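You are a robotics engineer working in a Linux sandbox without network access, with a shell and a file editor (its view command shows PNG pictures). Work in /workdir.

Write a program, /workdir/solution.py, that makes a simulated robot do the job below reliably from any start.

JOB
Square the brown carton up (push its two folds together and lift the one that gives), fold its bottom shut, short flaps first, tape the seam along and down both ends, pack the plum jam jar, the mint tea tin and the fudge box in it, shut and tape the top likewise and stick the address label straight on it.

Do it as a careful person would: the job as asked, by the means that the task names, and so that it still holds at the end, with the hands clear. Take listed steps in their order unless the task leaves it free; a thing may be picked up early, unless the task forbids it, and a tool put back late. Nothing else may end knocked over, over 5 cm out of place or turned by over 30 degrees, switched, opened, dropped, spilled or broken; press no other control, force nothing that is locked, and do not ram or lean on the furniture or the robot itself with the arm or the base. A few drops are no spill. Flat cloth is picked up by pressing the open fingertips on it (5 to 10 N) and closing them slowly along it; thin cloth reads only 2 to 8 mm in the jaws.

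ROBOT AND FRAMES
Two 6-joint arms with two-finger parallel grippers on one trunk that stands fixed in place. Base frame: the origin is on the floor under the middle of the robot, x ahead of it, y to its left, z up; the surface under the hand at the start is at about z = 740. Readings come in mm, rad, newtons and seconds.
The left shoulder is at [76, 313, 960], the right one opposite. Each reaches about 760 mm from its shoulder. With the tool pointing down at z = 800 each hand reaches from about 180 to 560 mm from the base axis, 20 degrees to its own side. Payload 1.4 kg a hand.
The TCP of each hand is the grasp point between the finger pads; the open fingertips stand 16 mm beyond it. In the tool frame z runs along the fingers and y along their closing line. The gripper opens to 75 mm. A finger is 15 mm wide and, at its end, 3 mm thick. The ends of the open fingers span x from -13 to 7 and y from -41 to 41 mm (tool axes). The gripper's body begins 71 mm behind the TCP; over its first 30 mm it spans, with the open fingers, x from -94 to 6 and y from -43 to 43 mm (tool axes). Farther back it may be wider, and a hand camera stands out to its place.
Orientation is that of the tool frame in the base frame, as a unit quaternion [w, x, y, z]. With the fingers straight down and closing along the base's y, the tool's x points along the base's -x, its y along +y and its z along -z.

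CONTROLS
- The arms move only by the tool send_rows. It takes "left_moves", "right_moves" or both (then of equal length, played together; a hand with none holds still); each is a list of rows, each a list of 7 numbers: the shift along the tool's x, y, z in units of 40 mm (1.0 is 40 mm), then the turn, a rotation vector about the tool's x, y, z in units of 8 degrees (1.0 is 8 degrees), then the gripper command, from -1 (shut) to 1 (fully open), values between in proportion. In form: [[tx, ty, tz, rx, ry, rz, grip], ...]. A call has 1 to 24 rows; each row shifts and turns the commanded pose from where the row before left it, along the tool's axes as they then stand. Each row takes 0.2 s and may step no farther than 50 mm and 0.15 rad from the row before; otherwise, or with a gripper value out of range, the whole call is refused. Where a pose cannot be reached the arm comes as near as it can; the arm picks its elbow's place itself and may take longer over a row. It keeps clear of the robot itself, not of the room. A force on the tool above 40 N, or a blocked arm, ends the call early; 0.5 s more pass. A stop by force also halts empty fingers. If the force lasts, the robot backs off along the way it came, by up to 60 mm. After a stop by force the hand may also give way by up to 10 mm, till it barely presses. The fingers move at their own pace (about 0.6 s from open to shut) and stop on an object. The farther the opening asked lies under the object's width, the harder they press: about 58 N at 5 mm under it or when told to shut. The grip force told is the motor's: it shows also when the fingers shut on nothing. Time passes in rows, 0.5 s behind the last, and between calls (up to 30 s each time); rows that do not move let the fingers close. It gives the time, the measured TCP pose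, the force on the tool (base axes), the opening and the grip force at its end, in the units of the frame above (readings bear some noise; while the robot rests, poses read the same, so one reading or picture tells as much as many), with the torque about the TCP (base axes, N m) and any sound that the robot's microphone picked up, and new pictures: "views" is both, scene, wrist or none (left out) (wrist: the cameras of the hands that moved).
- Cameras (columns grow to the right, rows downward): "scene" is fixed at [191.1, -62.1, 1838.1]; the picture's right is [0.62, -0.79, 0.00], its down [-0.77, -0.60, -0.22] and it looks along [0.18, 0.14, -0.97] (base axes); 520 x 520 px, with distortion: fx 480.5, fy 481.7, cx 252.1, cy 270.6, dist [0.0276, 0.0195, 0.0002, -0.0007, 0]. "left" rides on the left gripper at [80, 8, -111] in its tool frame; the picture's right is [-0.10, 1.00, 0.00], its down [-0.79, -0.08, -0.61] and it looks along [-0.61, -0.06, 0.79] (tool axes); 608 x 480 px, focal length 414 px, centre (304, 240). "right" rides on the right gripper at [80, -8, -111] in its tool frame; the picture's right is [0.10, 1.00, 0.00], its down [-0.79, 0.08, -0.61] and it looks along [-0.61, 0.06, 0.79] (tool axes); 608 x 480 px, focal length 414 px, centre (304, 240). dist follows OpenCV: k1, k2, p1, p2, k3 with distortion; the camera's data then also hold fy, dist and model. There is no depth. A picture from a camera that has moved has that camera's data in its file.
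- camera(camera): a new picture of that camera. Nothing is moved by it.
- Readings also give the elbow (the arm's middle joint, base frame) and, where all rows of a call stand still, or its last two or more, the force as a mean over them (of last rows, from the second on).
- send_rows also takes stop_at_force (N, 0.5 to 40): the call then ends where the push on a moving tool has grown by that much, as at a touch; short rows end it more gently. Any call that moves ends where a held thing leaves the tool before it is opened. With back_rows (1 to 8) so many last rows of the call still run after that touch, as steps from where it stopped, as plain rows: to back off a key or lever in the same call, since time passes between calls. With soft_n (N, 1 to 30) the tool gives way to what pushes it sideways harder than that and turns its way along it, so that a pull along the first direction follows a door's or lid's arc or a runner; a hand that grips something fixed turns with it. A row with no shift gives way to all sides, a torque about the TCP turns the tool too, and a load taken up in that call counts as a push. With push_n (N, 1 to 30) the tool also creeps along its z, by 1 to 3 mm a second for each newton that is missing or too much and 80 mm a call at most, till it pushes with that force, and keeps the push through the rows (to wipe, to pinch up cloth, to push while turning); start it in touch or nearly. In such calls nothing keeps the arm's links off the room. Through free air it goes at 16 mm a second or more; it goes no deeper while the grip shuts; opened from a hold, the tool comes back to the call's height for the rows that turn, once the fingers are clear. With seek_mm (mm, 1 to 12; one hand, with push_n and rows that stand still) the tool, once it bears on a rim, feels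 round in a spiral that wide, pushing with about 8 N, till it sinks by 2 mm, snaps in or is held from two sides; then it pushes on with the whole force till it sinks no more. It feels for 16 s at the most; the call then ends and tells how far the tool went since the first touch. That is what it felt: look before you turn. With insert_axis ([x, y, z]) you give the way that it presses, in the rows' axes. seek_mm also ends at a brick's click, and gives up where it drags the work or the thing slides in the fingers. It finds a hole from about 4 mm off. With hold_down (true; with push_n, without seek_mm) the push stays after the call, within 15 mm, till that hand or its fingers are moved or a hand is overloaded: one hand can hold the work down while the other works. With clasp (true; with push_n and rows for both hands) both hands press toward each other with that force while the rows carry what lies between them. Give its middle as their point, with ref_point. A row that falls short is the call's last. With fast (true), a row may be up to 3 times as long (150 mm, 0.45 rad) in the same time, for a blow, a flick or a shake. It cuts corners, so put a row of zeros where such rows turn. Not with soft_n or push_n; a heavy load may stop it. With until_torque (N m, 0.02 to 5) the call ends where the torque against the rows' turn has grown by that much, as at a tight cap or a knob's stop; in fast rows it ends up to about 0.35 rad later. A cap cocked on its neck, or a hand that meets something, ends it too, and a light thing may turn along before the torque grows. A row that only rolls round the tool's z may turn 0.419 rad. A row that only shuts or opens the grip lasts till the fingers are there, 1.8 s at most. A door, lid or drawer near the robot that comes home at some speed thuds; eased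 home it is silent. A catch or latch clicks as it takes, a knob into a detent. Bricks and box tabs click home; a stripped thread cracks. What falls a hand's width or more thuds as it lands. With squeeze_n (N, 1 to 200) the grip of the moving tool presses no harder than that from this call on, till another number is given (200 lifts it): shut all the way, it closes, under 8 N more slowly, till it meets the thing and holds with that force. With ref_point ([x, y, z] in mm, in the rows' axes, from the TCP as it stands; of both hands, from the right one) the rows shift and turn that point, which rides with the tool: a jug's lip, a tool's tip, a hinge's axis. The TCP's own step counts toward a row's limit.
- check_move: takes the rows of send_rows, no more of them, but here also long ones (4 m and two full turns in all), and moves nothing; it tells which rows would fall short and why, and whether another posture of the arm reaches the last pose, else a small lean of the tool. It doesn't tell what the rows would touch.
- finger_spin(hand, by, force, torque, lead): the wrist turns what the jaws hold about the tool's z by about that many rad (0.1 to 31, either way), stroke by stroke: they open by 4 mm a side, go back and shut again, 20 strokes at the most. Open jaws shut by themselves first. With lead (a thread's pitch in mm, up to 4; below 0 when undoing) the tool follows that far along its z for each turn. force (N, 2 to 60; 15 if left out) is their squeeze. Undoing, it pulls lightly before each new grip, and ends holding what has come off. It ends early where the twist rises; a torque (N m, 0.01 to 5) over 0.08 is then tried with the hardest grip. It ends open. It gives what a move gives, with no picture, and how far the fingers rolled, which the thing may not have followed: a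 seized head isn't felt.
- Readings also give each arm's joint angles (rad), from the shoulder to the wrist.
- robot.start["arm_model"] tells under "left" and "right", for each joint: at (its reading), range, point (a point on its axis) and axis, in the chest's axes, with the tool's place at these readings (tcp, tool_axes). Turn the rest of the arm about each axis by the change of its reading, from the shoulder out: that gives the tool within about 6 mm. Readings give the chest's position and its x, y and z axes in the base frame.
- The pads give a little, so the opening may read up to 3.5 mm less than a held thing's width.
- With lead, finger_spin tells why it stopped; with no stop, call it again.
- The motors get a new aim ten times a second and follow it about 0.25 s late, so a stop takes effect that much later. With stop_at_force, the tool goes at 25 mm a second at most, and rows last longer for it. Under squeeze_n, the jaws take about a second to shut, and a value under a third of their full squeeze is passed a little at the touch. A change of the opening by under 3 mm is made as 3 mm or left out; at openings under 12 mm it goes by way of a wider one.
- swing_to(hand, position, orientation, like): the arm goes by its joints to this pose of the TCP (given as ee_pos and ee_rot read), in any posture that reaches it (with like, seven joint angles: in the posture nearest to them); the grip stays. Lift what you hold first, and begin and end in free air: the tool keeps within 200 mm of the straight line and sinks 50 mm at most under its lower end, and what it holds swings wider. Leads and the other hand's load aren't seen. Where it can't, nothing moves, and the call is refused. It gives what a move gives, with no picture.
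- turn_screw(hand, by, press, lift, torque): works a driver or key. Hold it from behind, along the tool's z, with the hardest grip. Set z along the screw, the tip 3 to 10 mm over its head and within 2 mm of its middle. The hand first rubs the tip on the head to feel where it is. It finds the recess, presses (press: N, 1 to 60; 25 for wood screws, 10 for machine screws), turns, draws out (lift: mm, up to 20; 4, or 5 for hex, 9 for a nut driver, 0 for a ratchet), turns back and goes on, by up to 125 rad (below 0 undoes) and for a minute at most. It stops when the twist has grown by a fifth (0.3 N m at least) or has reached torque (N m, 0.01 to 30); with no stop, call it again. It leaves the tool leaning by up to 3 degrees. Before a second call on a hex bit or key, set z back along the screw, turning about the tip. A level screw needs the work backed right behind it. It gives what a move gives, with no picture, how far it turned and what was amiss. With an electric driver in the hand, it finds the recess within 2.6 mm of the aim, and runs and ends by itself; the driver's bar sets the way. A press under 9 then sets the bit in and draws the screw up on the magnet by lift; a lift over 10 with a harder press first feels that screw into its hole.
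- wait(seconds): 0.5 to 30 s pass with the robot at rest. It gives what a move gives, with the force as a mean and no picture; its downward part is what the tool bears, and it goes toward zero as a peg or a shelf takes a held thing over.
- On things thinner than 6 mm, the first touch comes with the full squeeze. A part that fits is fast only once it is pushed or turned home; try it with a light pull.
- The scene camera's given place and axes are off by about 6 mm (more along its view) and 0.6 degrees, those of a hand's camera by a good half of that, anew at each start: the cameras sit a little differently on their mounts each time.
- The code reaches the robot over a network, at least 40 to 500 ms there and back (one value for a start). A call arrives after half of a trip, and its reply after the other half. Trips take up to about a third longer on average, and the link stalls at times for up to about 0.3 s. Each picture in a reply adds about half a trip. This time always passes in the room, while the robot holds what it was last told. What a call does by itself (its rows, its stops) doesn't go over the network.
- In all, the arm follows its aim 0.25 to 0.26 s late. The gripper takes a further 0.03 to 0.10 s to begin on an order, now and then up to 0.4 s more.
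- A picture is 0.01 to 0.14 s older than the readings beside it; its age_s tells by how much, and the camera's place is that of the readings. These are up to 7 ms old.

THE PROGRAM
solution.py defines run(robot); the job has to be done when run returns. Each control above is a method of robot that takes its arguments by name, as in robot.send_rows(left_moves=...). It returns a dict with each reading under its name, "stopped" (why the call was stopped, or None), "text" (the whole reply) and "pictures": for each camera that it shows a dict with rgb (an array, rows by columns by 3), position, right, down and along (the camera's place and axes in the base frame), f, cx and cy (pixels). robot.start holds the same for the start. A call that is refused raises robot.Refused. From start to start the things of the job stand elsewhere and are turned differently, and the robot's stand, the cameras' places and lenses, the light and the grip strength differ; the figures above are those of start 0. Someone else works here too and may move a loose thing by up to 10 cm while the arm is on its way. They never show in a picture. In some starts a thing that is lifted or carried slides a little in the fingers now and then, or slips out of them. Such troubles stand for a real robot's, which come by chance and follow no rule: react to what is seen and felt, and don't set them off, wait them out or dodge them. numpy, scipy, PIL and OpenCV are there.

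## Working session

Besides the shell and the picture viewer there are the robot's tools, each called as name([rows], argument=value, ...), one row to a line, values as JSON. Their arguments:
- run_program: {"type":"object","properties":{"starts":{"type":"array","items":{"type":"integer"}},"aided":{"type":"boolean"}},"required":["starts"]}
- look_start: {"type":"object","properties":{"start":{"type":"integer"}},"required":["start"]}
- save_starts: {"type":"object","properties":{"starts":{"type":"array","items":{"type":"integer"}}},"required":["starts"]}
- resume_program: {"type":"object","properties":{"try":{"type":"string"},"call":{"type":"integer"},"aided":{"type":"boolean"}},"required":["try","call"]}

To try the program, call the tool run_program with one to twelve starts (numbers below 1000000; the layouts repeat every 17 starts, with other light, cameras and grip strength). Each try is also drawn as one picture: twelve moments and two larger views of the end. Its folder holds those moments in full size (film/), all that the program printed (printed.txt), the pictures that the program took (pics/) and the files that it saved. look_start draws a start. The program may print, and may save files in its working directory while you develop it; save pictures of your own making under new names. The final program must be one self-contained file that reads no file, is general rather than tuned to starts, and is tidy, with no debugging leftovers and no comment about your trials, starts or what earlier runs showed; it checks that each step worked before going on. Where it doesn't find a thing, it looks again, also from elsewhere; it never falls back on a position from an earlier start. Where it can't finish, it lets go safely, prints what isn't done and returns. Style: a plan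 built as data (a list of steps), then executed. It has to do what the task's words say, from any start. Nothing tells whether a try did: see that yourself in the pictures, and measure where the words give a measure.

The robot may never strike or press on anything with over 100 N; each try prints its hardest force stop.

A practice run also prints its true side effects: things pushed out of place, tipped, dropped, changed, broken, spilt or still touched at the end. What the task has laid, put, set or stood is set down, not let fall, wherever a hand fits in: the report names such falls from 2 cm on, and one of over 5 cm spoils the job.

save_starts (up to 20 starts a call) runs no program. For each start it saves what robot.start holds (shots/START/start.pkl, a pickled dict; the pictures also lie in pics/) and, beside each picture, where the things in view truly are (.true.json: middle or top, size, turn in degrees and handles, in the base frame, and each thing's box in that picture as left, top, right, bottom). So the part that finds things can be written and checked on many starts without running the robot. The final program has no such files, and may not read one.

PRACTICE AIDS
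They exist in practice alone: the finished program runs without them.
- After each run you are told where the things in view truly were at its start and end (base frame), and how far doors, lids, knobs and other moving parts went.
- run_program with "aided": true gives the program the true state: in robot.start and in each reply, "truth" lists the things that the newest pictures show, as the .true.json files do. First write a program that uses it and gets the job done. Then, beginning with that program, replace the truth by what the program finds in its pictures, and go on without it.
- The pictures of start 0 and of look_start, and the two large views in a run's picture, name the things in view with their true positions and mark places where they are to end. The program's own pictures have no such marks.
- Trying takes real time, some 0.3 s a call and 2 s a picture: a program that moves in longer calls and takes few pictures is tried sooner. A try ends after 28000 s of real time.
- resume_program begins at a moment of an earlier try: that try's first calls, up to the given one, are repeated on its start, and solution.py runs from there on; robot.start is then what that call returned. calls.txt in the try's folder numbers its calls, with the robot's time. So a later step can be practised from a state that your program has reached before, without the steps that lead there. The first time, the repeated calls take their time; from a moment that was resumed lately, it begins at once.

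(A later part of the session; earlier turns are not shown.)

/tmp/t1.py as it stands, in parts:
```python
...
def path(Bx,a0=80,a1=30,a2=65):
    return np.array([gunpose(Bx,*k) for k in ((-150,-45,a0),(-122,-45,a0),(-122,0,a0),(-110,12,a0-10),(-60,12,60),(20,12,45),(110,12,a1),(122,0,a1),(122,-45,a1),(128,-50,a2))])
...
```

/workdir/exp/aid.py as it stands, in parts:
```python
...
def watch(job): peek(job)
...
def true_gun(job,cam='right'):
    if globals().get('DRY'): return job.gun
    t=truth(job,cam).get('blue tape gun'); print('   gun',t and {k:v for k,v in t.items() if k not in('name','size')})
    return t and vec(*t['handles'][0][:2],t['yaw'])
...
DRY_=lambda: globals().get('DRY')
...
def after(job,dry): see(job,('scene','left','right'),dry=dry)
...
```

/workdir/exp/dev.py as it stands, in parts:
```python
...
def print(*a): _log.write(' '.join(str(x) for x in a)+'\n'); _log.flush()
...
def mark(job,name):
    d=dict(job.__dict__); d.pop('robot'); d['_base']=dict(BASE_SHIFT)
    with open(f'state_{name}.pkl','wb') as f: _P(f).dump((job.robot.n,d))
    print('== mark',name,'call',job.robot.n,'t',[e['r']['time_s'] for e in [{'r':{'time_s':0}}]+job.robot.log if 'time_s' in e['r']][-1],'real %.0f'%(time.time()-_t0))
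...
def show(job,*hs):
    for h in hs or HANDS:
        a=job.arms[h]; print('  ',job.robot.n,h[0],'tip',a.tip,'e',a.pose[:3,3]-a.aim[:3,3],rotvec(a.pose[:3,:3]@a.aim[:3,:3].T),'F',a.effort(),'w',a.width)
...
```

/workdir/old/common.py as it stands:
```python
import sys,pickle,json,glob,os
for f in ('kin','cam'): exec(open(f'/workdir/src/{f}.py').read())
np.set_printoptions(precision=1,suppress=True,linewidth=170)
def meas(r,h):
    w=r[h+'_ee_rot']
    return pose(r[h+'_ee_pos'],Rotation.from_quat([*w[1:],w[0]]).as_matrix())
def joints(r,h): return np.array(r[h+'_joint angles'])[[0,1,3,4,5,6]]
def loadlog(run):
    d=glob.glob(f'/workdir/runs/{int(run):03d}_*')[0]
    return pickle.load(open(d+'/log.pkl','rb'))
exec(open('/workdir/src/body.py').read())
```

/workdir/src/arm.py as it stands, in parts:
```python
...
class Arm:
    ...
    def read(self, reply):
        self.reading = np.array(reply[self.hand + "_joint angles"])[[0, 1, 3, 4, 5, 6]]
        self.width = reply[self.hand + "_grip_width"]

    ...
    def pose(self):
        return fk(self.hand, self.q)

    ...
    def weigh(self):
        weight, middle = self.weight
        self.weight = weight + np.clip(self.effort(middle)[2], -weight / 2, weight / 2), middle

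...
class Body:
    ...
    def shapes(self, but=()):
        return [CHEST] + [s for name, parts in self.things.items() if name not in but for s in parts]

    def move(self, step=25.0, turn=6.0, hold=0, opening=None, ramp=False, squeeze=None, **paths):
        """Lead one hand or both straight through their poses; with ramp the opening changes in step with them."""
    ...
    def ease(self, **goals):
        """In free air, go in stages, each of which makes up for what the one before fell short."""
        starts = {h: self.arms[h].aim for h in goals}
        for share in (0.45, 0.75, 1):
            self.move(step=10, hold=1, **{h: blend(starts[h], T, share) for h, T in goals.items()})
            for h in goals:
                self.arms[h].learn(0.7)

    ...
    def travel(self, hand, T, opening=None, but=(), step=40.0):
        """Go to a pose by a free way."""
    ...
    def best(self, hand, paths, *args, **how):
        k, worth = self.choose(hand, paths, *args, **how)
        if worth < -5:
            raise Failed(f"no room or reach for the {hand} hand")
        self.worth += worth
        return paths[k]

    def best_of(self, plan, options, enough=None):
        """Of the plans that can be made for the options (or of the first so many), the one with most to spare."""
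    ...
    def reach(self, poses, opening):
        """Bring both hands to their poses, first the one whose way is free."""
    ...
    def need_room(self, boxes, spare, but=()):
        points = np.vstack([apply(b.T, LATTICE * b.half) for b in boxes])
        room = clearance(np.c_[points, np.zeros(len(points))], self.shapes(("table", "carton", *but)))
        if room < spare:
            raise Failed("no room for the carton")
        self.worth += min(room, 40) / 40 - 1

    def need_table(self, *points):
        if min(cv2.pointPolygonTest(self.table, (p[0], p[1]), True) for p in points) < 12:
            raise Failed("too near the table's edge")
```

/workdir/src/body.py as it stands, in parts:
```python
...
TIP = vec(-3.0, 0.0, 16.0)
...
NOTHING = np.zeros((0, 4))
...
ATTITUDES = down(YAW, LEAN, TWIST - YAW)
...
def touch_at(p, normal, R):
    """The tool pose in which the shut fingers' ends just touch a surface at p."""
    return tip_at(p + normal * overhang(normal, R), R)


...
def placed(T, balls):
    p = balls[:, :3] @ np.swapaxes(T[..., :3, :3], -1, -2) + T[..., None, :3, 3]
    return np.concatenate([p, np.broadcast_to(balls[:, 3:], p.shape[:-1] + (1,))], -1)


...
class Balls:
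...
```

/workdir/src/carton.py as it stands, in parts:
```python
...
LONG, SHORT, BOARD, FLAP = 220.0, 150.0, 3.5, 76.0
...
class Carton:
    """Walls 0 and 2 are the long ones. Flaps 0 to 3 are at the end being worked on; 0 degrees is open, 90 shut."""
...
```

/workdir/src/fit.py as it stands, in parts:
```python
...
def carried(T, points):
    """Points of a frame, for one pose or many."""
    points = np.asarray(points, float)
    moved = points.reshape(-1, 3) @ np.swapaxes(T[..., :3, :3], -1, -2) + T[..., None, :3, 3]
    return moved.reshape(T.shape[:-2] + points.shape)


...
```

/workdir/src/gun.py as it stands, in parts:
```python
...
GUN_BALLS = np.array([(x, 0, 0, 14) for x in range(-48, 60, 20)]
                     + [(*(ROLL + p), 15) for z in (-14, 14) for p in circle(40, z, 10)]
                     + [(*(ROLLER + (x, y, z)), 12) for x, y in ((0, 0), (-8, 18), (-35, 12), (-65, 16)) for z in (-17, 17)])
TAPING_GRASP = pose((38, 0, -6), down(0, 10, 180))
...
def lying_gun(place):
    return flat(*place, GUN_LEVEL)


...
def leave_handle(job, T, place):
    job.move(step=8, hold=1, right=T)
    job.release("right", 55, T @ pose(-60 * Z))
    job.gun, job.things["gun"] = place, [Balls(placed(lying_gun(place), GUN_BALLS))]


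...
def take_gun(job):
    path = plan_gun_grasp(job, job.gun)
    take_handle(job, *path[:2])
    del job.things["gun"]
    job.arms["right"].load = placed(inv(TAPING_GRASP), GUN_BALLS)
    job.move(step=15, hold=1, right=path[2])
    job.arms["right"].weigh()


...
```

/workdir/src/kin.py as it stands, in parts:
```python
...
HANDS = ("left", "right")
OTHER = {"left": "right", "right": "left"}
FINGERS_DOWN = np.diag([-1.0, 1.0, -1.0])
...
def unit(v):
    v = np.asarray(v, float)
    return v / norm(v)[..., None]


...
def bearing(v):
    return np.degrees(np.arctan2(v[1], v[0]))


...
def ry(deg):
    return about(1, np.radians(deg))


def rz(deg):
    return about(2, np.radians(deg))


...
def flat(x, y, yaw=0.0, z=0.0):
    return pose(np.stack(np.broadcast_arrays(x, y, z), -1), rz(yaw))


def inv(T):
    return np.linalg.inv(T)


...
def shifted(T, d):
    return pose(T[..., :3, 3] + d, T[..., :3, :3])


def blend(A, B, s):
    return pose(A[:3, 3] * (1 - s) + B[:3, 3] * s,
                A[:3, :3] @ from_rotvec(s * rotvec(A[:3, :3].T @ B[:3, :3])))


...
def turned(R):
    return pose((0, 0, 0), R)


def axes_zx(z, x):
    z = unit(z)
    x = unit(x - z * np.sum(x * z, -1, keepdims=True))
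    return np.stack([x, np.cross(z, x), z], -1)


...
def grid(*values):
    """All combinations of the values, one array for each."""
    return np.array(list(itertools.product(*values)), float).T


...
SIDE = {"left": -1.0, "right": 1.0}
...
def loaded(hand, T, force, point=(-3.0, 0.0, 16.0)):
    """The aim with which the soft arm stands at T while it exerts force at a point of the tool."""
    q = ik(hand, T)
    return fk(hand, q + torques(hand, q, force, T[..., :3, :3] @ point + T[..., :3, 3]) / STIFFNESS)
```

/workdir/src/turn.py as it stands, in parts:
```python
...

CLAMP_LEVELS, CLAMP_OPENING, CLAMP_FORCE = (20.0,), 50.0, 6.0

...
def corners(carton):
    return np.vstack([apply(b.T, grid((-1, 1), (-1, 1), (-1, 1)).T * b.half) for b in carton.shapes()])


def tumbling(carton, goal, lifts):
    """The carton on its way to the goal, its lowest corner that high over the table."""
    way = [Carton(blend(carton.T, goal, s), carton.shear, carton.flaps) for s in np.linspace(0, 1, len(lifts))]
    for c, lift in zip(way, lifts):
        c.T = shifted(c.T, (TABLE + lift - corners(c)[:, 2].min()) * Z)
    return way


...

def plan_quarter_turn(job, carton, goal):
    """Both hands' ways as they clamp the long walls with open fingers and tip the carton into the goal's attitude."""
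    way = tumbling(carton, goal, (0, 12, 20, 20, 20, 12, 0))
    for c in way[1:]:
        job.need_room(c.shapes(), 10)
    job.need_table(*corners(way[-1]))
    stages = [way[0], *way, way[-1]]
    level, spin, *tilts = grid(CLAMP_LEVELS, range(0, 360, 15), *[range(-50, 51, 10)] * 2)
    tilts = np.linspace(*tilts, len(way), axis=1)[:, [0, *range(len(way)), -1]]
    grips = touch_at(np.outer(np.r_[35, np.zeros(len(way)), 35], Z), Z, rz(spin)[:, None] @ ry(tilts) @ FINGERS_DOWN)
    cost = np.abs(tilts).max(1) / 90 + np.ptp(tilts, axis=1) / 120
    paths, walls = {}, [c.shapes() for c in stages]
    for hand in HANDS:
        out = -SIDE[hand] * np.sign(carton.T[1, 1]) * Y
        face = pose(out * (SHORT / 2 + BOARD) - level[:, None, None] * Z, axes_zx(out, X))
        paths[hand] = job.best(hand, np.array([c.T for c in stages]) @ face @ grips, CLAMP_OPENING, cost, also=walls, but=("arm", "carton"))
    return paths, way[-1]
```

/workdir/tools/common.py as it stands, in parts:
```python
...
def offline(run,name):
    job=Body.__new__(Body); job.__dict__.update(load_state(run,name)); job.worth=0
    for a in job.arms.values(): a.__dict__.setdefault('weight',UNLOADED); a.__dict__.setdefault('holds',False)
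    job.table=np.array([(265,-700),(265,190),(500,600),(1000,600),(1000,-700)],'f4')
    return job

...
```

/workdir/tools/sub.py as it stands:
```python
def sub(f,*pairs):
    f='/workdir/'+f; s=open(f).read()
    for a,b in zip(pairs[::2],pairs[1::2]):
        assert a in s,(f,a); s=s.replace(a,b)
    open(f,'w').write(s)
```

```bash
cd /workdir && cat src/square.py exp/dev.py exp/aid.py exp/p1.py exp/p2.py exp/p3.py exp/tapeaid.py; cat tools/b tools/last tools/common.py
```

```text
# ---------------------------------------------------------------- squaring the carton

TABLE_FRICTION = 0.55
FLAP_END = HALF_DEPTH[0] + FLAP
LOOSENED, PAST_SQUARE, FULLY_BENT = 44.0, 104.0, 135.0
BUT_CARTON = dict(but=("arm", "carton"), touching=("table",))


def lying(place, shear):
    return Carton(lying_pose(place, shear), shear)


def along_short_wall(shear, radius=SHORT, out=BOARD):
    """A point on the short wall that rises, in the frame of the wall that lies on the table."""
    return vec(0, -LONG / 2 - radius * cos(shear) - out * sin(shear), TABLE + BOARD + radius * sin(shear) - out * cos(shear))


def to_far_fold(shear):
    return unit(vec(0, LONG + SHORT * cos(shear), -SHORT * sin(shear)))


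def plan_slide(job, carton, goal):
    start, end, paths = flat(*carton.base()), flat(*goal), {}
    top = TABLE + 2 * BOARD + SHORT * sin(carton.shear) * vec(0.2, 1)
    for hand, y, z in zip(HANDS, (80, -150), top):
        spots = np.array([[apply(F, (x, y, z + up)) for F, up in ((start, 50), (start, 0), (end, 0), (end, 50))]
                          for x in (0, 45, 95)])
        options = touch_at(spots[:, None], Z, ATTITUDES[:, None]).reshape(-1, 4, 4, 4)
        other = body("left", ik("left", paths["left"]), 0).reshape(-1, 4) if paths else None
        paths[hand] = job.best(hand, options, 0, np.add.outer((0, 0.2, 0.5), LEAN / 60).ravel(), other=other,
                               but=("carton",) if paths else ("arm", "carton"), touching=("table",))
    return paths


def slide(job, goal):
    """Press on the flat carton with both hands and draw it to the goal."""
    paths = plan_slide(job, job.carton, goal)
    job.reach({h: P[0] for h, P in paths.items()}, 0)
    drag = {h: 5 * (1.1 * TABLE_FRICTION * unit(P[2, :3, 3] - P[1, :3, 3]) - Z) for h, P in paths.items()}
    job.move(step=8, hold=1, **{h: [P[1], loaded(h, P[1], -5 * Z), loaded(h, P[1], drag[h]), loaded(h, P[2], drag[h])]
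                                for h, P in paths.items()})
    job.move(step=12, **{h: [loaded(h, P[2], -3 * Z), P[2], P[3]] for h, P in paths.items()})


def plan_loosening(job, carton):
    F = flat(*carton.base())
    pin, fold = apply(F, (-FLAP_END - 9, -15, TABLE + 3)), apply(F, vec(-20, -LONG / 2 - SHORT - 10, TABLE + 3))
    job.need_table(pin, fold)
    slant, lean, side = grid((22, 27, 32), range(0, 51, 10), (1, -1))
    left, = job.best("left", toes(pin, F[:3, 0], slant, lean, side)[:, None], 0,
                     abs(slant - 27) / 20 + abs(lean - 15) / 100, want=12, **BUT_CARTON)
    slant, lean, side = grid((28, 35, 42), range(0, 41, 10), (1, -1))
    right, = job.best("right", toes(fold, F[:3, 1], slant, lean, side)[:, None], 0,
                      abs(slant - 42) / 30 + abs(lean - 10) / 60, want=12, **BUT_CARTON)
    return dict(left=left, right=right)


def loosen(job):
    """Dead flat, the folds only lock when pushed: hold the lower flap by its bare rim and raise the free fold."""
    ahead, across = flat(*job.carton.base())[:3, :2].T
    poses = plan_loosening(job, job.carton)
    job.reach({h: shifted(T, 40 * Z) for h, T in poses.items()}, 0)
    left, right = job.feel_down(**poses).values()
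    job.move(step=6, left=[shifted(left, 6 * Z), shifted(left, 6 * Z - 18 * ahead)], right=[shifted(right, 2 * Z)] * 2)
    job.ease(left=shifted(left, 6 * Z + 3 * ahead))
    job.move(step=3, hold=1, left=shifted(left, 6 * Z + 15 * ahead))
    pin = pose(job.arms["left"].pose[:3, 3] - 3 * Z, left[:3, :3])
    job.move(step=4, hold=1, left=[pin, loaded("left", pin, ahead - 11 * Z, TOE)])
    pinned = 1.3 < (apply(job.arms["left"].pose, TOE) - apply(left, TOE))[2] < 6.5
    right = shifted(right, 1.5 * Z + 9 * across)
    turn = flat(0, 0, bearing(ahead))[:3, :3]

    def lifted(shear):
        push = min(2 + shear / 6, 6) * turn @ to_far_fold(shear)
        way = turn @ (along_short_wall(shear) - along_short_wall(2))
        return loaded("right", shifted(right, way), push + Z, TOE), loaded("left", pin, ahead - 11 * Z - push * vec(0.5, 0.5, 0), TOE)

    if pinned:
        job.move(step=3, right=right)
        arc = [lifted(s) for s in np.linspace(2, LOOSENED, 8)]
        job.move(step=6, hold=3, right=[a[0] for a in arc], left=[a[1] for a in arc])
        job.move(step=10, right=[a[0] for a in arc[:1:-1]], left=[a[1] for a in arc[:1:-1]])
    job.move(step=10, left=[pin, shifted(pin, 6 * Z - 15 * ahead), shifted(pin, 50 * Z - 25 * ahead)],
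             right=[shifted(right, 20 * Z - 5 * across), shifted(right, 25 * Z - 10 * across), shifted(right, 60 * Z - 10 * across)])
    if not pinned:
        raise Failed("the fingertip missed the lower flap's rim")


def plan_bending(job, carton, shear):
    """The right hand's way with the free fold as the carton is bent to that shear, and the shears on it."""
    F = flat(*carton.base())
    shears = np.linspace(carton.shear, shear, int(shear - carton.shear) // 7 + 2)
    for s in shears[::-5]:
        job.need_room(lying(carton.base(), s).shapes(), 8)
    spots = [along_short_wall(s) + vec(-15, -3, -12) if s < 90 else along_short_wall(s, SHORT - 12, BOARD + 3) - 15 * X
             for s in shears]
    spots = apply(F, [spots[0] - 10 * Y] + spots)
    spots[:, 2] = np.maximum(spots[:, 2], TABLE + 6)
    slant, lean, side = grid((8, 14, 20), range(0, 51, 10), (1, -1))
    options = np.stack([toes(p, F[:3, 1], slant, lean, side) for p in spots], 1)
    return job.best("right", options, 0, abs(slant - 14) / 20 + abs(lean - 10) / 100, want=12, **BUT_CARTON), shears


def bend(job, left, press, right, shears, seconds):
    """While the left hand holds, the right one pushes the free fold along its arc, and lets it back."""
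    turn = rz(job.carton.base()[2])
    job.reach(dict(right=shifted(right[0], 45 * Z)), 0)
    job.ease(right=right[0])
    dips = np.interp(shears, (0, 90, FULLY_BENT), (-4, 27, 65))
    sizes = np.interp(shears, (shears[0], shears[0] + 25, 100, 125, FULLY_BENT), (2, 6.5, 5.5, 6, 10))
    pushes = [size * turn @ vec(0, cos(dip), -sin(dip)) for size, dip in zip(sizes, dips)]
    job.move(step=7, hold=1, right=[loaded("right", shifted(T, 4 * turn @ Y), f, TOE) for T, f in zip(right[1:], pushes)],
             left=[loaded("left", left, -press * Z - f * vec(0.6, 0.6, 0), TOE) for f in pushes])
    job.watch()
    job.call("wait", seconds=seconds)
    back = right[1:][shears > shears[-1] - 62][::-1]
    job.move(step=8, right=[*back, shifted(back[-1], 45 * Z - 15 * turn @ Y)])
    job.move(step=10, left=[left, shifted(left, -15 * left[:3, 2] + 5 * Z), shifted(left, -70 * left[:3, 2])])


def plan_pushing(job, carton):
    F = flat(*carton.base())
    stop = apply(F, (-15, LONG / 2 + 8, TABLE + 3))
    job.need_table(stop)
    slant, lean, side = grid((30, 38, 46), range(0, 41, 10), (1, -1))
    left, = job.best("left", toes(stop, -F[:3, 1], slant, lean, side)[:, None], 0, abs(slant - 42) / 25 + lean / 100,
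                     want=12, **BUT_CARTON)
    return left, *plan_bending(job, carton, PAST_SQUARE)


def push_folds(job):
    """One hand stops a fold; the other pushes the opposite fold towards it and lifts it till the carton is square."""
    left, *way = plan_pushing(job, job.carton)
    job.reach(dict(left=shifted(left, 40 * Z)), 0)
    left = job.feel_down(left=left)["left"]
    job.move(step=8, left=loaded("left", left, -9 * Z, TOE))
    bend(job, left, 9, *way, 3)


def plan_setting(job, carton):
    place = carton.base()
    depth, k = grid((15, 28, 40), range(len(ATTITUDES)))
    R = ATTITUDES[k.astype(int)]
    spots = apply(flat(*place), np.c_[depth - FLAP_END, 0 * k + 15, 0 * k + TABLE + BOARD])
    touch = touch_at(spots, Z, R)
    options = np.stack([shifted(touch, 25 * Z - 60 * R[:, :, 2]), shifted(touch, 20 * Z), touch], 1)
    walls = [lying(place, s).shapes(but=(0, 4)) for s in (carton.shear, carton.shear, FULLY_BENT)]
    walls[2] += walls[0]
    left = job.best("left", options, 0, (40 - depth) / 40 + LEAN[k.astype(int)] / 80, want=12, also=walls, **BUT_CARTON)
    return left, *plan_bending(job, carton, FULLY_BENT)


def set_square(job):
    """The creases spring back, so hold the carton down from inside and bend it well past square."""
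    left, *way = plan_setting(job, job.carton)
    job.reach(dict(left=left[0]), 0)
    job.move(step=10, left=[left[1], left[2], loaded("left", left[2], -13 * Z)])
    bend(job, left[2], 13, *way, 15)

# ================================================================ development only
import pickle, json, os, time, traceback
np.set_printoptions(precision=1,suppress=True,linewidth=170)
_log=open('out.txt','w')
def print(*a): _log.write(' '.join(str(x) for x in a)+'\n'); _log.flush()
RESUME=None
_tr=open('trace.txt','w')
class Spy:
    def __init__(s,robot,n): s.robot=robot; s.start=robot.start; s.n=n; s.log=[]; s.Refused=robot.Refused; s.last=robot.start
    def __getattr__(s,name):
        def f(**kw):
            r=getattr(s.robot,name)(**kw); s.n+=1; s.last=r
            s.log.append(dict(n=s.n,name=name,r={k:v for k,v in r.items() if k!='pictures'}))
            if 'left_joint angles' in r and s.job:
                import sys; fr=sys._getframe(1)
                while fr.f_code.co_name in('call','move','grip','grasp','ease','<dictcomp>'): fr=fr.f_back
                o=f'{s.n} {fr.f_code.co_name}:{fr.f_lineno} t{r["time_s"]:.0f}'
                for h,a in s.job.arms.items():
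                    a.read(r)
                    if h+'_moves' in kw or kw.get('hand')==h or name=='wait': o+=f' {h[0]} {apply(a.pose,TOE)} F{a.effort(TOE)} w{a.width:.0f}'
                s.log[-1]['order']={h:(ik(h,a.command),a.heading.copy(),ik(h,a.aim)-a.offset) for h,a in s.job.arms.items()}
                _tr.write(' '.join(o.split())+'\n'); _tr.flush()
            if r.get('stopped'): print('  STOP',s.n,r['stopped'][:150])
            for l in r.get('text','').split('\n')[1:]:
                if ':' not in l[:50] and l.strip() or 'sound' in l or 'heard' in l: print('  NOTE',s.n,l[:150])
            return r
        return f
class _P(pickle.Pickler):
    def reducer_override(s,o):
        if isinstance(o,type) and globals().get(o.__name__) is o and o.__module__==Spy.__module__: return (_cls,(o.__name__,))
        return NotImplemented
    def persistent_id(s,o): return '_cls' if o is _cls else None
def _cls(n): return globals()[n]
class _U(pickle.Unpickler):
    def persistent_load(s,p): return _cls
def mark(job,name):
    d=dict(job.__dict__); d.pop('robot'); d['_base']=dict(BASE_SHIFT)
    with open(f'state_{name}.pkl','wb') as f: _P(f).dump((job.robot.n,d))
    print('== mark',name,'call',job.robot.n,'t',[e['r']['time_s'] for e in [{'r':{'time_s':0}}]+job.robot.log if 'time_s' in e['r']][-1],'real %.0f'%(time.time()-_t0))
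def _rundir(run):
    import glob
    n,_,s=str(run).partition('_')
    return glob.glob(f'/workdir/runs/{int(n):03d}_'+(f'start{s}' if s else '*'))[0]
def load_state(run,name):
    return _U(open(_rundir(run)+f'/state_{name}.pkl','rb')).load()
_t0=time.time()
def show(job,*hs):
    for h in hs or HANDS:
        a=job.arms[h]; print('  ',job.robot.n,h[0],'tip',a.tip,'e',a.pose[:3,3]-a.aim[:3,3],rotvec(a.pose[:3,:3]@a.aim[:3,:3].T),'F',a.effort(),'w',a.width)
def truth(job,cam='scene'):
    return {t['name']:t for t in job.call('camera',camera=cam).get('truth',[])}
def angles(t):
    o=[]
    for n,e in t.items():
        if n=='brown carton': o.append('C%s y%s t%s'%([int(x) for x in e['centre']],e['yaw'],e['tilt']))
        elif n.startswith('brown carton') and 'now' in e and (abs(e['now'])>3 or 'wall' in n) and n[13:]!='back wall': o.append(''.join(w[0] for w in n.split()[2:])+'=%d'%e['now'])
    print('     A',' '.join(sorted(o)))
def run(robot):
    job=JOB(robot); job.robot=Spy(robot,0); job.robot.job=job
    if RESUME:
        job.robot.n,d=load_state(*RESUME); job.__dict__.update(d); BASE_SHIFT.update(d['_base'])
        for a in job.arms.values(): a.__dict__.setdefault('weight',UNLOADED); a.__dict__.setdefault('holds',False)
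    try: main(job)
    except Exception: print(traceback.format_exc()[-900:])
    finally: pickle.dump(job.robot.log,open('log.pkl','wb'))
JOB=Body
def step(f,job,*a):
    try: return f(job,*a)
    except Failed as e:
        if not globals().get('DRY'): raise
        print('# dry',f.__name__,e)

# ---- truth stand-ins
def all_truth(job):
    t={}
    for e in job.robot.log:
        for x in e['r'].get('truth',[]): t[x['name']]=x
    return t
def true_carton(t,old=None):
    W=['front','right','back','left']; fl=np.zeros(8) if old is None else old[1].copy(); sh=2.0 if old is None else old[0]; A=[];B=[]
    for n,e in t.items():
        w=n.split()[2:]
        if not n.startswith('brown carton') or 'now' not in e: continue
        if w[1]=='wall': sh=180-e['now'] if w[0]=='back' else e['now']
        else: fl[W.index(w[0])+4*(w[1]=='top')]=e['now']
    S=Carton(np.eye(4),sh,fl).shapes()
    for n,e in t.items():
        w=n.split()[2:]
        if not n.startswith('brown carton') or w==['inside']: continue
        k=0 if not w else W.index(w[0])+{'wall':0,'bottom':4,'top':8}[w[1]]
        A.append(S[k].T[:3,3]); B.append(e['centre'])
        if 'axis' in e and k>3: A.append(Carton(np.eye(4),sh,fl).frames()[k,:3,3]); B.append(e['pivot'])
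    A,B=np.array(A),np.array(B,float); R=Rotation.align_vectors(B-B.mean(0),A-A.mean(0))[0].as_matrix()
    return pose(B.mean(0)-R@A.mean(0),R),sh,fl
def peek(job,cams=('scene',),say=True):
    if globals().get('DRY'): return job.carton
    t={}
    for c in cams: t.update(truth(job,c))
    T,sh,fl=true_carton(t,getattr(job,'_tc',None)); job._tc=(sh,fl)
    if T[2,2]<-0.7: T,sh,fl=T@turned(rx(180)),180-sh,fl[[6,5,4,7,2,1,0,3]]
    if say: print('  ',job.robot.n,'T',T[:3,3],'z',(T[:3,2]*100).round(),'x',(T[:3,0]*100).round(),'sh',sh,'fl',fl.astype(int))
    return Carton(T,sh,fl)
def true_things(job):
    t={x['name']:x for x in job.robot.start['truth']}; t.update(all_truth(job))
    F=lambda n:flat(*t[n]['centre'][:2],t[n]['yaw'])
    job.things.pop('unexplored',None)
    job.things['feeder']=[standing(F('label feeder'),(120,118,75)),standing(F('address label'),(76,114,8),810)]
    job.things['tray']=[standing(F('gift tray'),(200,170,12))]
    for n in ('plum jam jar','mint tea tin','fudge box'): job.things[n]=[standing(F(n),t[n]['size'],744)]
    job.things['gun']=[standing(F('blue tape gun'),(307,125,58))]
    P=job.points; P=P[(P[:,2]>830)&(P[:,2]<1010)&(P[:,0]<900)&(np.abs(P[:,1])<500)&(P[:,0]>560)]
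    best=max((np.linalg.lstsq(np.c_[P[k,1:],np.ones(3)],P[k,0],rcond=None)[0] for k in job.rng.integers(len(P),size=(200,3))),key=lambda c:np.sum(np.abs(np.c_[P[:,1:],np.ones(len(P))]@c-P[:,0])<3))
    P=P[np.abs(np.c_[P[:,1:],np.ones(len(P))]@best-P[:,0])<3]
    R=axes_zx(vec(1,-best[0],-best[1]),-Z); c=P.mean(0); y=P@R[:,1]; c=c+R[:,1]*((y.min()+y.max())/2-c@R[:,1]); c=c+R[:,0]*(872-c[2])/R[2,0]
    job.things['leaflet']=[Box(pose(c+R[:,2]*40,R),(310,460,80))]
    print('leaflet',c,R[:,2]*100,np.ptp(y)); job.t0=t
def see(job,*a,dry=None):
    job.carton=dry if dry and globals().get('DRY') else peek(job,*a); job.things['carton']=job.carton.shapes()
def watch(job): peek(job)
Body.watch=watch
def true_gun(job,cam='right'):
    if globals().get('DRY'): return job.gun
    t=truth(job,cam).get('blue tape gun'); print('   gun',t and {k:v for k,v in t.items() if k not in('name','size')})
    return t and vec(*t['handles'][0][:2],t['yaw'])
TABLE10=np.array([(265,-700),(265,190),(500,600),(1000,600),(1000,-700)],'f4')
DRY_=lambda: globals().get('DRY')
def gunshow(job):
    a=job.arms['right']; G=a.pose@inv(TAPING_GRASP); print('  ',job.robot.n,'h',G[:3,3],'c',apply(G,(93.5,16,0)),'r',apply(G,ROLLER),'F',a.effort(apply(inv(TAPING_GRASP),ROLLER)),'trim',a.trim*57,'W %.1f'%a.weight[0]); return G
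def after(job,dry): see(job,('scene','left','right'),dry=dry)
def relshow(job,hand,k,opening):
    if DRY_(): return
    c=peek(job,say=False); a=job.arms[hand]; E=apply(a.pose,finger_edges(opening)[0]); W=c.frames()[k]
    P=apply(inv(c.frames()[4+k]),E); toe=P[E[:,2].argmin()]
    print('   fl %.0f sh %.1f box'%(c.flaps[k],c.shear),apply(inv(job.carton.frames()[k]),W[:3,3])[:2],'toe',toe[1:],'F',a.effort(TOE)@W[:3,:3],'tilt %.1f'%np.degrees(np.arccos(c.T[2,2])),'legs',c.flaps[[4,6]],'w',a.width,[e['r'][hand+'_grip_force'] for e in job.robot.log if 'left_grip_force' in e['r']][-1])
RESUME=('29','square')
def main(job):
    job.table=TABLE10; job.gun=job.gun_home=vec(380,-511,1)
    stand_up(job,vec(440,10,-20)); after(job,Carton(upright((440,20,-20)),84)); mark(job,'up')
    for k in (3,1):
        fold_flap(job,k); after(job,folded(job.carton,{k:55})); mark(job,f'flap{k}')
        if k==3: crease_flap(job,k); after(job,folded(job.carton,{k:88})); mark(job,f'crease{k}')
    k=fold_first_long_flap(job,1); after(job,folded(job.carton,{k:48,1:87})); mark(job,'long1')
    if job.carton.flaps[k]<35 or job.carton.flaps[1]<75: return
    fold_flap(job,2-k); after(job,folded(job.carton,{2-k:48})); mark(job,'long2')
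    if job.carton.flaps[2-k]<35: return
    spot=gun_spot(job,job.gun_home); print('spot',spot); job.park('left')
    shift_gun(job,spot); job.gun=true_gun(job) 
    take_gun(job); gunshow(job); after(job,job.carton); mark(job,'gun')
    seam=seam_of(job.carton); S=END+20+TAB
    s=np.array([-S,-END-20,-END,-50,40,END,END+20,S]); st=np.array([78,78,78,78,45,30,30,30])
    P=taping_poses(seam,s,st); q=ik('right',P); print('# margins',margin(q).round(2).tolist(),job.room('right',q,22,but=('arm','carton')))
    others=body('right',q[:4],22,job.arms['right'].load).reshape(-1,4)
    job.worth=0; path=plan_hold_shut(job,job.carton,others); print('# hold',job.worth,apply(inv(seam),path[2,:3,3]),path[2,:3,2]@seam[:3,:3]*100,path[2,:3,0]@seam[:3,:3]*100,give('left',path[2],Z))
    hold_shut(job,path); after(job,folded(job.carton,{0:90,2:90})); show(job,'left'); mark(job,'hold')
    job.travel('right',taping_poses(seam,-S,78,35)); job.ease(right=taping_poses(seam,-S,78,15)); job.arms['right'].weigh(); gunshow(job); true_gun(job,'scene'); mark(job,'ready')
RESUME=('51','ready')
def main(job):
    true=seam_of(job.carton); seam=shifted(true,vec(4.3,7.5,3.4)); go=taper(job,seam); L=job.arms['left']; ex=seam[:3,0]
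    base=L.pose
    job.move(step=5,left=loaded('left',base,-13*Z-3*ex))
    go((-122,-50,78,0,0),(-118,-50,78,7,0))
    go((-118,-14,78,7,0.7))
    go((-122,-8,78,0.3,0.5))
    job.move(step=5,left=loaded('left',base,-13*Z))
    go((-124,17,78,0,0.5),(-92,17,78,0.7,0.3))
    go((-90,12.5,78,1,0),(-88,12.5,78,1.2,-6)); peek(job,('left',))
    go((-50,12.5,78,1.0,-6)); peek(job,('left',)); mark(job,'top')
    job.move(step=10,left=shifted(base,50*Z)); job.park('left')
    go((20,12.5,60,0.8,-6),(85,12.5,42,0.8,-6)); peek(job,('left','scene')); mark(job,'along')
RESUME=('58','steady')
def main(job):
    true=seam_of(job.carton); seam=shifted(true,vec(4.3,7.5,3.4)); go=taper(job,seam); L=job.arms['left']; ex=seam[:3,0]; path=job.path
    go((113,12.5,26,0.6,-3.5))
    go((114,12.5,26,0.5,0),(144,14,26,0.5,0))
    go((144,-22,26,0,-0.7))
    go((131,-22,26,0,-0.7))
    go((131,-24,26,-5,-1.2))
    go((131,-52,26,-5,-1.8)); peek(job,('scene',)); mark(job,'down')
    for st in (42,54): go((131,-54,st,-5,-1.5))
    go((136,-54,54,0,-0.5))
    go((155,-50,54,0,0)); mark(job,'cut')
    job.move(step=10,left=path[0])
    if not DRY_():
        job.park('left'); job.travel('right',gun_at(seam,0,150,70)@TAPING_GRASP); job.park('right'); after(job,None)
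        job.look_at('left',apply(seam,(100,0,-20)),230,bearing(-ex),35); mark(job,'taped')
def taper(job,seam):
    a=job.arms['right']
    def aim(x,z,st,fx,fz,y=0): return loaded('right',shifted(gun_at(seam,x,z,st),y*seam[:3,1])@TAPING_GRASP,seam[:3,:3]@vec(fx,0,fz),ROLLER_IN_HAND)
    def go(*ks,step=7):
        job.move(step=step,turn=4,hold=1,right=[aim(*k) for k in ks]); G=a.pose@inv(TAPING_GRASP)
        print(job.robot.n,ks[-1],'at',apply(inv(seam),apply(G,ROLLER)),'st %.0f'%np.degrees(np.arctan2(-G[2,0],G[2,1])),'F',a.effort(ROLLER_IN_HAND)@seam[:3,:3])
    return go
#!/bin/bash
cd /workdir; cat $(cat src/ORDER) exp/dev.py exp/aid.py exp/tapeaid.py $1 > solution.py; python3 tools/dry ${2:-4}
#!/bin/bash
ls -d /workdir/runs/* | tail -1
import sys,pickle,json,glob,os,time
_src=''.join(open('/workdir/'+f).read() for f in open('/workdir/src/ORDER').read().split())
exec(_src)
np.set_printoptions(precision=1,suppress=True,linewidth=170)
def meas(r,h):
    w=r[h+'_ee_rot']
    return pose(r[h+'_ee_pos'],Rotation.from_quat([*w[1:],w[0]]).as_matrix())
def joints(r,h): return np.array(r[h+'_joint angles'])[[0,1,3,4,5,6]]
def rundir(run):
    run=str(run); n,_,s=run.partition('_')
    return glob.glob(f'/workdir/runs/{int(n):03d}_'+(f'start{s}' if s else '*'))[0]
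def loadlog(run): return pickle.load(open(rundir(run)+'/log.pkl','rb'))
def _cls(n): return globals()[n]
class _U(pickle.Unpickler):
    def persistent_load(s,p): return _cls
def load_state(run,name):
    d=_U(open(rundir(run)+f'/state_{name}.pkl','rb')).load()[1]
    BASE_SHIFT.update(d.get('_base',{h:np.zeros(3) for h in HANDS}))
    for v in d.get('views',[]):
        if not hasattr(v,'held'): v.held=inv(fk(v.hand,v.reading))@v.told; v.covers=[]
    return d
TRUTH=pickle.load(open('/workdir/tools/truth.pkl','rb'))
def offline(run,name):
    job=Body.__new__(Body); job.__dict__.update(load_state(run,name)); job.worth=0
    for a in job.arms.values(): a.__dict__.setdefault('weight',UNLOADED); a.__dict__.setdefault('holds',False)
    job.table=np.array([(265,-700),(265,190),(500,600),(1000,600),(1000,-700)],'f4')
    return job

def pic_view(job,path):
    from PIL import Image
    j=json.load(open(path[:-4]+'.json')); j['rgb']=np.array(Image.open(path).convert('RGB')); v=View(j); h=path[:-4].split('_')[-1]
    if h=='scene': return v
    a=job.arms[h]; v.hand=h; v.held=[w.held for w in job.views if w.hand==h][0]; v.opening=OPEN
    v.reading=ik(h,shifted(v.T@inv(v.held),BASE_SHIFT[h])); v.T=fk(h,v.reading+a.offset)@v.held@a.mount
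    return v
def draw(im,v,segs,col=(255,0,0),S=1):
    for a,b in np.reshape(segs,(-1,2,3)):
        P=np.linspace(a,b,6); ok=apply(inv(v.T),P)[:,2]>20
        if ok.sum()>1: cv2.polylines(im,[(((v.project(P[ok])+.5)*S-.5)*16).astype(np.int32)],False,col,1,cv2.LINE_AA,4)
    return im
def box_edges(b):
    c=apply(b.T,grid((-1,1),(-1,1),(-1,1)).T*b.half)
    return np.array([(c[i],c[j]) for i in range(8) for j in range(i) if bin(i^j).count('1')==1])
```

```bash
cd /workdir && cat tools/dry tools/sub.py tools/mont.py | head -90; ls runs/059*/ runs/059*/pics | head -40
```

```text
#!/usr/bin/env python3
# dry run of solution.py against a robot that goes where it is told
import os,sys,pickle,glob,numpy as np
if sys.argv[1]=='no': compile(open('/workdir/solution.py').read(),'s','exec'); sys.exit()
os.makedirs('/tmp/dry',exist_ok=True); os.chdir('/tmp/dry')
g={'__name__':'sol'}; exec(compile(open('/workdir/solution.py').read(),'solution.py','exec'),g)
class Fake:
    class Refused(Exception): pass
    def __init__(s):
        s.start=pickle.load(open(f'/workdir/shots/{sys.argv[1]}/start.pkl','rb')); s.truth=[]
        if g['RESUME']:
            n=g['load_state'](*g['RESUME'])[0]; print('resume',os.path.basename(g['_rundir'](g['RESUME'][0])),'call',n)
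    def __getattr__(s,n):
        def f(**kw):
            r=dict(s.start); r['stopped']=None; r['text']=''
            for k,rows in kw.items():
                if k.endswith('_moves'):
                    a=np.array(rows); assert len(a)<=24
                    if np.linalg.norm(a[:,:3],axis=1).max()>1.25 or np.linalg.norm(a[:,3:6],axis=1).max()>1.07: print('row too long',np.linalg.norm(a[:,:3],axis=1).max(),np.linalg.norm(a[:,3:6],axis=1).max())
            for h,a in J[0].arms.items():
                q=g['ik'](h,a.aim)-a.offset
                if n=='swing_to' and kw['hand']==h: q=np.delete(kw['like'],2)
                r[h+'_joint angles']=np.insert(q,2,0); r[h+'_grip_width']=a.opening
            return r
        return f
J=[]; m=g['main']
def main(job): J.append(job); m(job)
def grasp(s,hand,a,b,*r,**k): s.grip(hand,(a+b)/2); s.arms[hand].holds=True
g['Body'].grasp=grasp
g['main']=main; g['DRY']=True
g['run'](Fake())
L=open('out.txt').read().split('\n')
t=[i for i,l in enumerate(L) if 'Traceback' in l or l.startswith('  File')]
print('\n'.join([l for l in L if l.startswith('#')]+(L[t[0]:][-9:] if t else [])))
def sub(f,*pairs):
    f='/workdir/'+f; s=open(f).read()
    for a,b in zip(pairs[::2],pairs[1::2]):
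        assert a in s,(f,a); s=s.replace(a,b)
    open(f,'w').write(s)
#!/usr/bin/env python3
# mont.py out cols scale files...
import sys,cv2,numpy as np,os
out,cols,sc=sys.argv[1],int(sys.argv[2]),float(sys.argv[3])
ims=[]
for f in sys.argv[4:]:
    im=cv2.imread(f)
    if 'left' in f or 'right' in f: im=im[::-1,::-1].copy()
    im=cv2.resize(im,None,fx=sc,fy=sc,interpolation=cv2.INTER_AREA if sc<1 else cv2.INTER_CUBIC)
    cv2.putText(im,os.path.basename(f)[:-4],(4,14),0,0.5,(0,255,255),1,cv2.LINE_AA)
    ims.append(im)
H=max(i.shape[0] for i in ims);W=max(i.shape[1] for i in ims)
rows=(len(ims)+cols-1)//cols
M=np.zeros((rows*H,cols*W,3),np.uint8)
for k,im in enumerate(ims):
    r,c=divmod(k,cols);M[r*H:r*H+im.shape[0],c*W:c*W+im.shape[1]]=im
cv2.imwrite(out,M)
runs/059_start10/:
calls.txt
film
film.png
log.pkl
out.txt
pics
printed.txt
solution.py
state_cut.pkl
state_down.pkl
state_taped.pkl
trace.txt

runs/059_start10/pics:
326_scene.json
326_scene.png
335_scene.json
335_scene.png
336_left.json
336_left.png
337_right.json
337_right.png
339_left.json
339_left.png
```

```bash
cd /workdir && python3 - <<'E'
s=open('src/turn.py').read()
s=s[:s.index('def plan_quarter_turn')]
s=s.replace("CLAMP_LEVELS, CLAMP_OPENING, CLAMP_FORCE = (20.0,), 50.0, 6.0","CLAMP_LEVEL, CLAMP_OPENING, CLAMP_FORCE, CARTON_WEIGHT = 14.0, 50.0, 7.0, 1.5")
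s+='''def plan_clamping(job, carton, goal, lifts=(0, 10, 14, 14, 14, 10, 0)):
    """Both hands' ways as they clamp the long walls: one with open fingers turns the carton, the other is its pivot."""
    way = tumbling(carton, goal, lifts)
    for c in way[1:]:
        job.need_room(c.shapes(), 10)
    job.need_table(*corners(way[-1]))
    stages, off = [way[0], *way, way[-1]], np.outer(np.r_[35, np.zeros(len(way)), 35], Z)
    shares, walls = np.r_[0, np.linspace(0, 1, len(way)), 1], [c.shapes() for c in stages]

    def faces(hand):
        out = -SIDE[hand] * np.sign(carton.T[1, 1]) * Y
        return np.array([c.T for c in stages]) @ pose(out * (SHORT / 2 + BOARD) - CLAMP_LEVEL * Z, axes_zx(out, X))

    def driving(hand):
        spin, first, last = grid(range(0, 360, 15), *[range(-50, 51, 10)] * 2)
        tilts = first[:, None] + np.outer(last - first, shares)
        paths = faces(hand) @ touch_at(off, Z, rz(spin)[:, None] @ ry(tilts) @ FINGERS_DOWN)
        cost = np.abs(tilts).max(1) / 90 + np.ptp(tilts, axis=1) / 120
        return job.best(hand, paths, CLAMP_OPENING, cost, also=walls, but=("arm", "carton"))

    def pivoting(hand):
        F = faces(hand)
        slant = np.degrees(np.arccos(np.min(-ATTITUDES[:, :, 2] @ F[:, :3, 2].T, 1)))
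        paths = touch_at((F @ pose(off))[:, :3, 3], F[:, :3, 2], ATTITUDES[slant < 56, None])
        return job.best(hand, paths, 0, slant[slant < 56] / 70, also=walls, but=("arm", "carton"))

    return job.best_of(lambda hand: (hand, {hand: driving(hand), OTHER[hand]: pivoting(OTHER[hand])}), zip(HANDS))


def clamp_and_carry(job, goal):
    driver, paths = plan_clamping(job, job.carton, goal)
    job.reach({h: P[0] for h, P in paths.items()}, {driver: CLAMP_OPENING, OTHER[driver]: 0})
    job.ease(**{h: blend(P[1], P[0], 0.15) for h, P in paths.items()})
    inward = {h: unit(carried(paths[OTHER[h]], TIP) - carried(paths[h], TIP)) for h in HANDS}
    pressing = {h: loaded(h, P, CLAMP_FORCE * inward[h]) for h, P in paths.items()}
    bearing_up = {h: loaded(h, P, CLAMP_FORCE * inward[h] + CARTON_WEIGHT / 2 * Z) for h, P in paths.items()}
    job.move(step=6, hold=1, **{h: [paths[h][1], pressing[h][1]] for h in HANDS})
    job.watch(); show(job)
    job.move(step=12, turn=4, hold=1, **{h: bearing_up[h][1:5] for h in HANDS})
    job.watch(); show(job)
    job.move(step=12, turn=4, hold=1, **{h: [*bearing_up[h][5:-1], shifted(pressing[h][-2], -4 * Z)] for h in HANDS})
    job.watch(); show(job)
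    job.move(step=8, **{h: paths[h][-2:] for h in HANDS})
'''
open('src/turn.py','w').write(s)
E
python3 tools/sub.py; cat > /tmp/t.py <<'E'
import sys; sys.path.insert(0,'/workdir/tools')
from common import *
job=offline(59,'taped'); job.arms['right'].load=NOTHING
c=job.carton; print(c.T[:3,3],bearing(c.T[:3,0]),c.flaps)
job.things['gun']=[Balls(placed(lying_gun(job.gun),GUN_BALLS))]
def rate(c,G):
    job.worth=0; t=time.time()
    try: d,P=plan_clamping(job,c,G); return '%s%.1f'%(d[0],job.worth)
    except Failed as e: return '----'
yaw0=bearing(c.T[:3,0]); print(yaw0)
for sense in (1,-1):
  for mid in [(440,10,-20),(440,10,-10),(440,0,0),(400,0,-10),(480,0,-10),(480,0,-20)]:
    M=flat(mid[0],mid[1],mid[2]+(180 if abs(yaw0)>90 else 0),0)@turned(ry(90*sense)); M=tumbling(c,M,(0,0))[-1].T
    E=flat(485,10,-20+(180 if abs(yaw0)>90 else 0),794)@turned(ry(180))
    t=time.time()
    print(sense,mid,rate(c,M),rate(Carton(M,c.shear,c.flaps),E),'%.1f'%(time.time()-t))
E
python3 /tmp/t.py
```

```text
[440.4  28.6 865.9] -19.065041159851358 [90.3 90.  90.3 90.   0.7 -0.   1.6  1.3]
-19.065041159851358
1 (440, 10, -20) r-0.9 r-1.2 0.7
1 (440, 10, -10) r-0.9 r-0.9 0.7
1 (440, 0, 0) l-0.8 r-2.0 0.7
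1 (400, 0, -10) ---- r-1.3 0.2
1 (480, 0, -10) r-1.1 r-1.9 0.7
1 (480, 0, -20) r-0.9 r-0.8 0.4
-1 (440, 10, -20) r-0.9 r-1.0 0.7
-1 (440, 10, -10) r-1.2 r-1.1 0.7
-1 (440, 0, 0) r-1.7 l-1.6 0.7
-1 (400, 0, -10) r-0.9 r-1.1 0.7
-1 (480, 0, -10) l-1.3 r-1.7 0.7
-1 (480, 0, -20) r-0.7 r-1.0 0.7
```

```bash
cd /workdir && python3 - <<'E'
import sys; sys.path.insert(0,'tools')
from sub import sub
sub('src/gun.py','''    job.arms["right"].load = placed(inv(TAPING_GRASP), GUN_BALLS)
    job.move(step=15, hold=1, right=path[2])
    job.arms["right"].weigh()
''','''    job.gun_in_hand = inv(TAPING_GRASP)
    job.arms["right"].load = placed(job.gun_in_hand, GUN_BALLS)
    job.move(step=15, hold=1, right=path[2])
    job.arms["right"].weigh()


def put_gun_down(job):
    T = lying_gun(job.gun) @ inv(job.gun_in_hand)
    job.travel("right", shifted(T, 70 * Z))
    job.ease(right=shifted(T, 12 * Z))
    leave_handle(job, T, job.gun)
''')
E
: > exp/tapeaid.py
cat > exp/u1.py <<'E'
RESUME=('59','taped')
def main(job):
    job.gun_in_hand=inv(TAPING_GRASP)
    put_gun_down(job); print(job.gun); true_gun(job); mark(job,'gundown')
    c=job.carton
    M=tumbling(c,flat(470,5,-20,0)@turned(ry(-90)),(0,0))[-1].T
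    clamp_and_carry(job,M)
    if DRY_(): job.carton=Carton(M,c.shear,c.flaps); job.things['carton']=job.carton.shapes()
    else: after(job,None)
    mark(job,'quarter')
    clamp_and_carry(job,flat(485,10,-20,794)@turned(ry(180)))
    after(job,job.carton); mark(job,'turned')
E
tools/b exp/u1.py
```

```text
resume 059_start10 call 292
```

resume_program(try="059_start10", call=292, aided=true)

```text
start 10: the program ran to its end; ended at 610 s after 27 calls; force stops 0; side effects: none; picture: runs/060_start10/film.png
truly, at the start (base frame, mm): brown carton middle [449.0, 54.0, 742.0], turned -93.0 degrees; plum jam jar middle [568.0, 406.0, 778.0], turned -66.0 degrees; brown carton inside top [404.0, 57.0, 818.0], turned -93.0 degrees; mint tea tin middle [611.0, 310.0, 779.0], turned -66.0 degrees; fudge box middle [513.0, 320.0, 764.0], turned -64.0 degrees; address label middle [485.0, -311.0, 815.0], turned -96.0 degrees; brown carton back bottom flap middle [352.0, -91.0, 751.0], turned to 0.0 degrees (shut 90.0, open 0.0); brown carton back wall middle [441.0, -95.0, 751.0], turned to 178.0 degrees (shut 90.0, open 0.0); brown carton front bottom flap middle [360.0, 59.0, 742.0], turned to 0.0 degrees (shut 90.0, open 0.0); brown carton left bottom flap middle [366.0, 94.0, 748.0], turned to 0.0 degrees (shut 90.0, open 0.0); brown carton left wall middle [451.0, 89.0, 748.0], turned to 2.0 degrees (shut 90.0, open 0.0); brown carton back top flap middle [530.0, -100.0, 751.0], turned to 0.0 degrees (shut 90.0, open 0.0); brown carton front top flap middle [538.0, 50.0, 742.0], turned to 0.0 degrees (shut 90.0, open 0.0); brown carton left top flap middle [536.0, 85.0, 748.0], turned to 0.0 degrees (shut 90.0, open 0.0); label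 feeder middle [511.0, -314.0, 777.0], turned -96.0 degrees
truly, at the end (base frame, mm): brown carton middle [412.0, -60.0, 866.0], turned -19.0 degrees; plum jam jar middle [568.0, 406.0, 778.0], turned -66.0 degrees; brown carton inside top [437.0, 13.0, 911.0], turned -19.0 degrees; fudge box middle [513.0, 320.0, 764.0], turned -64.0 degrees; address label middle [485.0, -311.0, 815.0], turned -96.0 degrees; brown carton back wall middle [462.0, 85.0, 866.0], turned to 90.2 degrees (shut 90.0, open 0.0); brown carton front top flap middle [412.0, -59.0, 778.0], turned to 0.7 degrees (shut 90.0, open 0.0); brown carton back top flap middle [462.0, 85.0, 778.0], turned to 0.8 degrees (shut 90.0, open 0.0); brown carton back bottom flap middle [449.0, 49.0, 917.0], turned to 90.3 degrees (shut 90.0, open 0.0); brown carton front bottom flap middle [424.0, -24.0, 917.0], turned to 90.3 degrees (shut 90.0, open 0.0); brown carton right bottom flap middle [506.0, -11.0, 913.0], turned to 90.0 degrees (shut 90.0, open 0.0); brown carton right wall middle [543.0, -23.0, 866.0], turned to 89.8 degrees (shut 90.0, open 0.0); brown carton right top flap middle [542.0, -24.0, 782.0], turned to -0.0 degrees (shut 90.0, open 0.0); brown carton left bottom flap middle [367.0, 37.0, 913.0], turned to 90.0 degrees (shut 90.0, open 0.0); brown carton left wall middle [331.0, 49.0, 866.0], turned to 89.8 degrees (shut 90.0, open 0.0); brown carton left top flap middle [332.0, 49.0, 782.0], turned to 1.3 degrees (shut 90.0, open 0.0)
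truly, parts that move: brown carton back bottom flap turns from 90 (shut) to 0 (open) degrees: 0 at the start, 0 to 90.3 on the way, 90.3 at the end; brown carton back wall turns from 90 (shut) to 0 (open) degrees: 178 at the start, 90.2 to 178 on the way, 90.2 at the end; brown carton front bottom flap turns from 90 (shut) to 0 (open) degrees: 0 at the start, 0 to 90.3 on the way, 90.3 at the end; brown carton left bottom flap turns from 90 (shut) to 0 (open) degrees: 0 at the start, 0 to 90 on the way, 90 at the end; brown carton left wall turns from 90 (shut) to 0 (open) degrees: 2 at the start, 2 to 89.8 on the way, 89.8 at the end; brown carton back top flap turns from 90 (shut) to 0 (open) degrees: 0 at the start, 0 to 1.8 on the way, 0.8 at the end; brown carton front top flap turns from 90 (shut) to 0 (open) degrees: 0 at the start, 0 to 0.7 on the way, 0.7 at the end; brown carton left top flap turns from 90 (shut) to 0 (open) degrees: 0 at the start, 0 to 1.3 on the way, 1.3 at the end
```

```bash
cd /workdir && cat $(tools/last)/out.txt
```

```text
[ 362. -533.   40.]
   gun {'centre': [422.0, -460.0, 769.0], 'yaw': 39.0, 'tilt': 0, 'foot_top_z': [740.0, 798.0], 'handles': [[361.0, -533.0, 769.0]]}
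== mark gundown call 303 t 581.3 real 105
   311 T [439.5  26.6 866.3] z [  0.   0. 100.] x [ 95. -31.  -0.] sh 89.8 fl [90 90 90 90  0  0  1  1]
   311 l tip [460.7 101.8 854.4] e [ 9.2 15.4 -5.2] [ 2.3 -1.5  2. ] F [-0.7 -5.9  0.1] w 0.0
   311 r tip [413.4 -47.4 855.7] e [-6.9 -9.4 -7.1] [-1.7  3.3 -1.1] F [2.2 5.4 0.3] w 49.8
   313 T [438.2  20.6 865.8] z [  0.  -0. 100.] x [ 95. -32.  -0.] sh 89.8 fl [90 90 90 90  0  0  1  1]
   313 l tip [488.8  86.4 919.4] e [13.  17.9 -2.5] [ 2.4 -2.5  2.6] F [-1.7 -5.9  0.1] w 0.0
   313 r tip [437.3 -60.2 914.5] e [ -7.  -16.4 -21.5] [-3.   4.5 -2.1] F [ 2.5  5.8 -0.2] w 49.8
   315 T [436.6  12.8 865.8] z [  0.  -0. 100.] x [ 95. -32.  -0.] sh 89.8 fl [90 90 90 90  0  0  1  1]
   315 l tip [505.6  71.8 855.2] e [12.3 17.5 -1.2] [ 1.7 -2.4  2.3] F [-1.5 -5.5 -0.1] w 0.0
   315 r tip [451.9 -73.9 850.1] e [ -2.4 -22.5 -23.5] [-3.7  3.7 -3.9] F [ 3.3  6.2 -0.3] w 49.8
   319 T [436.8  12.7 866.1] z [ -0.  -0. 100.] x [ 95. -33.   0.] sh 89.8 fl [90 90 90 90  0  0  0  1]
== mark quarter call 319 t 609.9 real 135
Traceback (most recent call last):
  File "solution.py", line 1714, in run
    try: main(job)
         ~~~~^^^^^
  File "solution.py", line 1796, in main
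    clamp_and_carry(job,flat(485,10,-20,794)@turned(ry(180)))
    ~~~~~~~~~~~~~~~^^^^^^^^^^^^^^^^^^^^^^^^^^^^^^^^^^^^^^^^^^
  File "solution.py", line 1358, in clamp_and_carry
    driver, paths = plan_clamping(job, job.carton, goal)
                    ~~~~~~~~~~~~~^^^^^^^^^^^^^^^^^^^^^^^
  File "solution.py", line 1354, in plan_clamping
    return job.best_of(lambda hand: (hand, {hand: driving(hand), OTHER[hand]: pivoting(OTHER[hand])}), zip(HANDS))
           ~~~~~~~~~~~^^^^^^^^^^^^^^^^^^^^^^^^^^^^^^^^^^^^^^^^^^^^^^^^^^^^^^^^^^^^^^^^^^^^^^^^^^^^^^^^^^^^^^^^^^^^
  File "solution.py", line 694, in best_of
    raise Failed("no room or reach for the hands")
<run_path>.Failed: no room or reach for the hands
```

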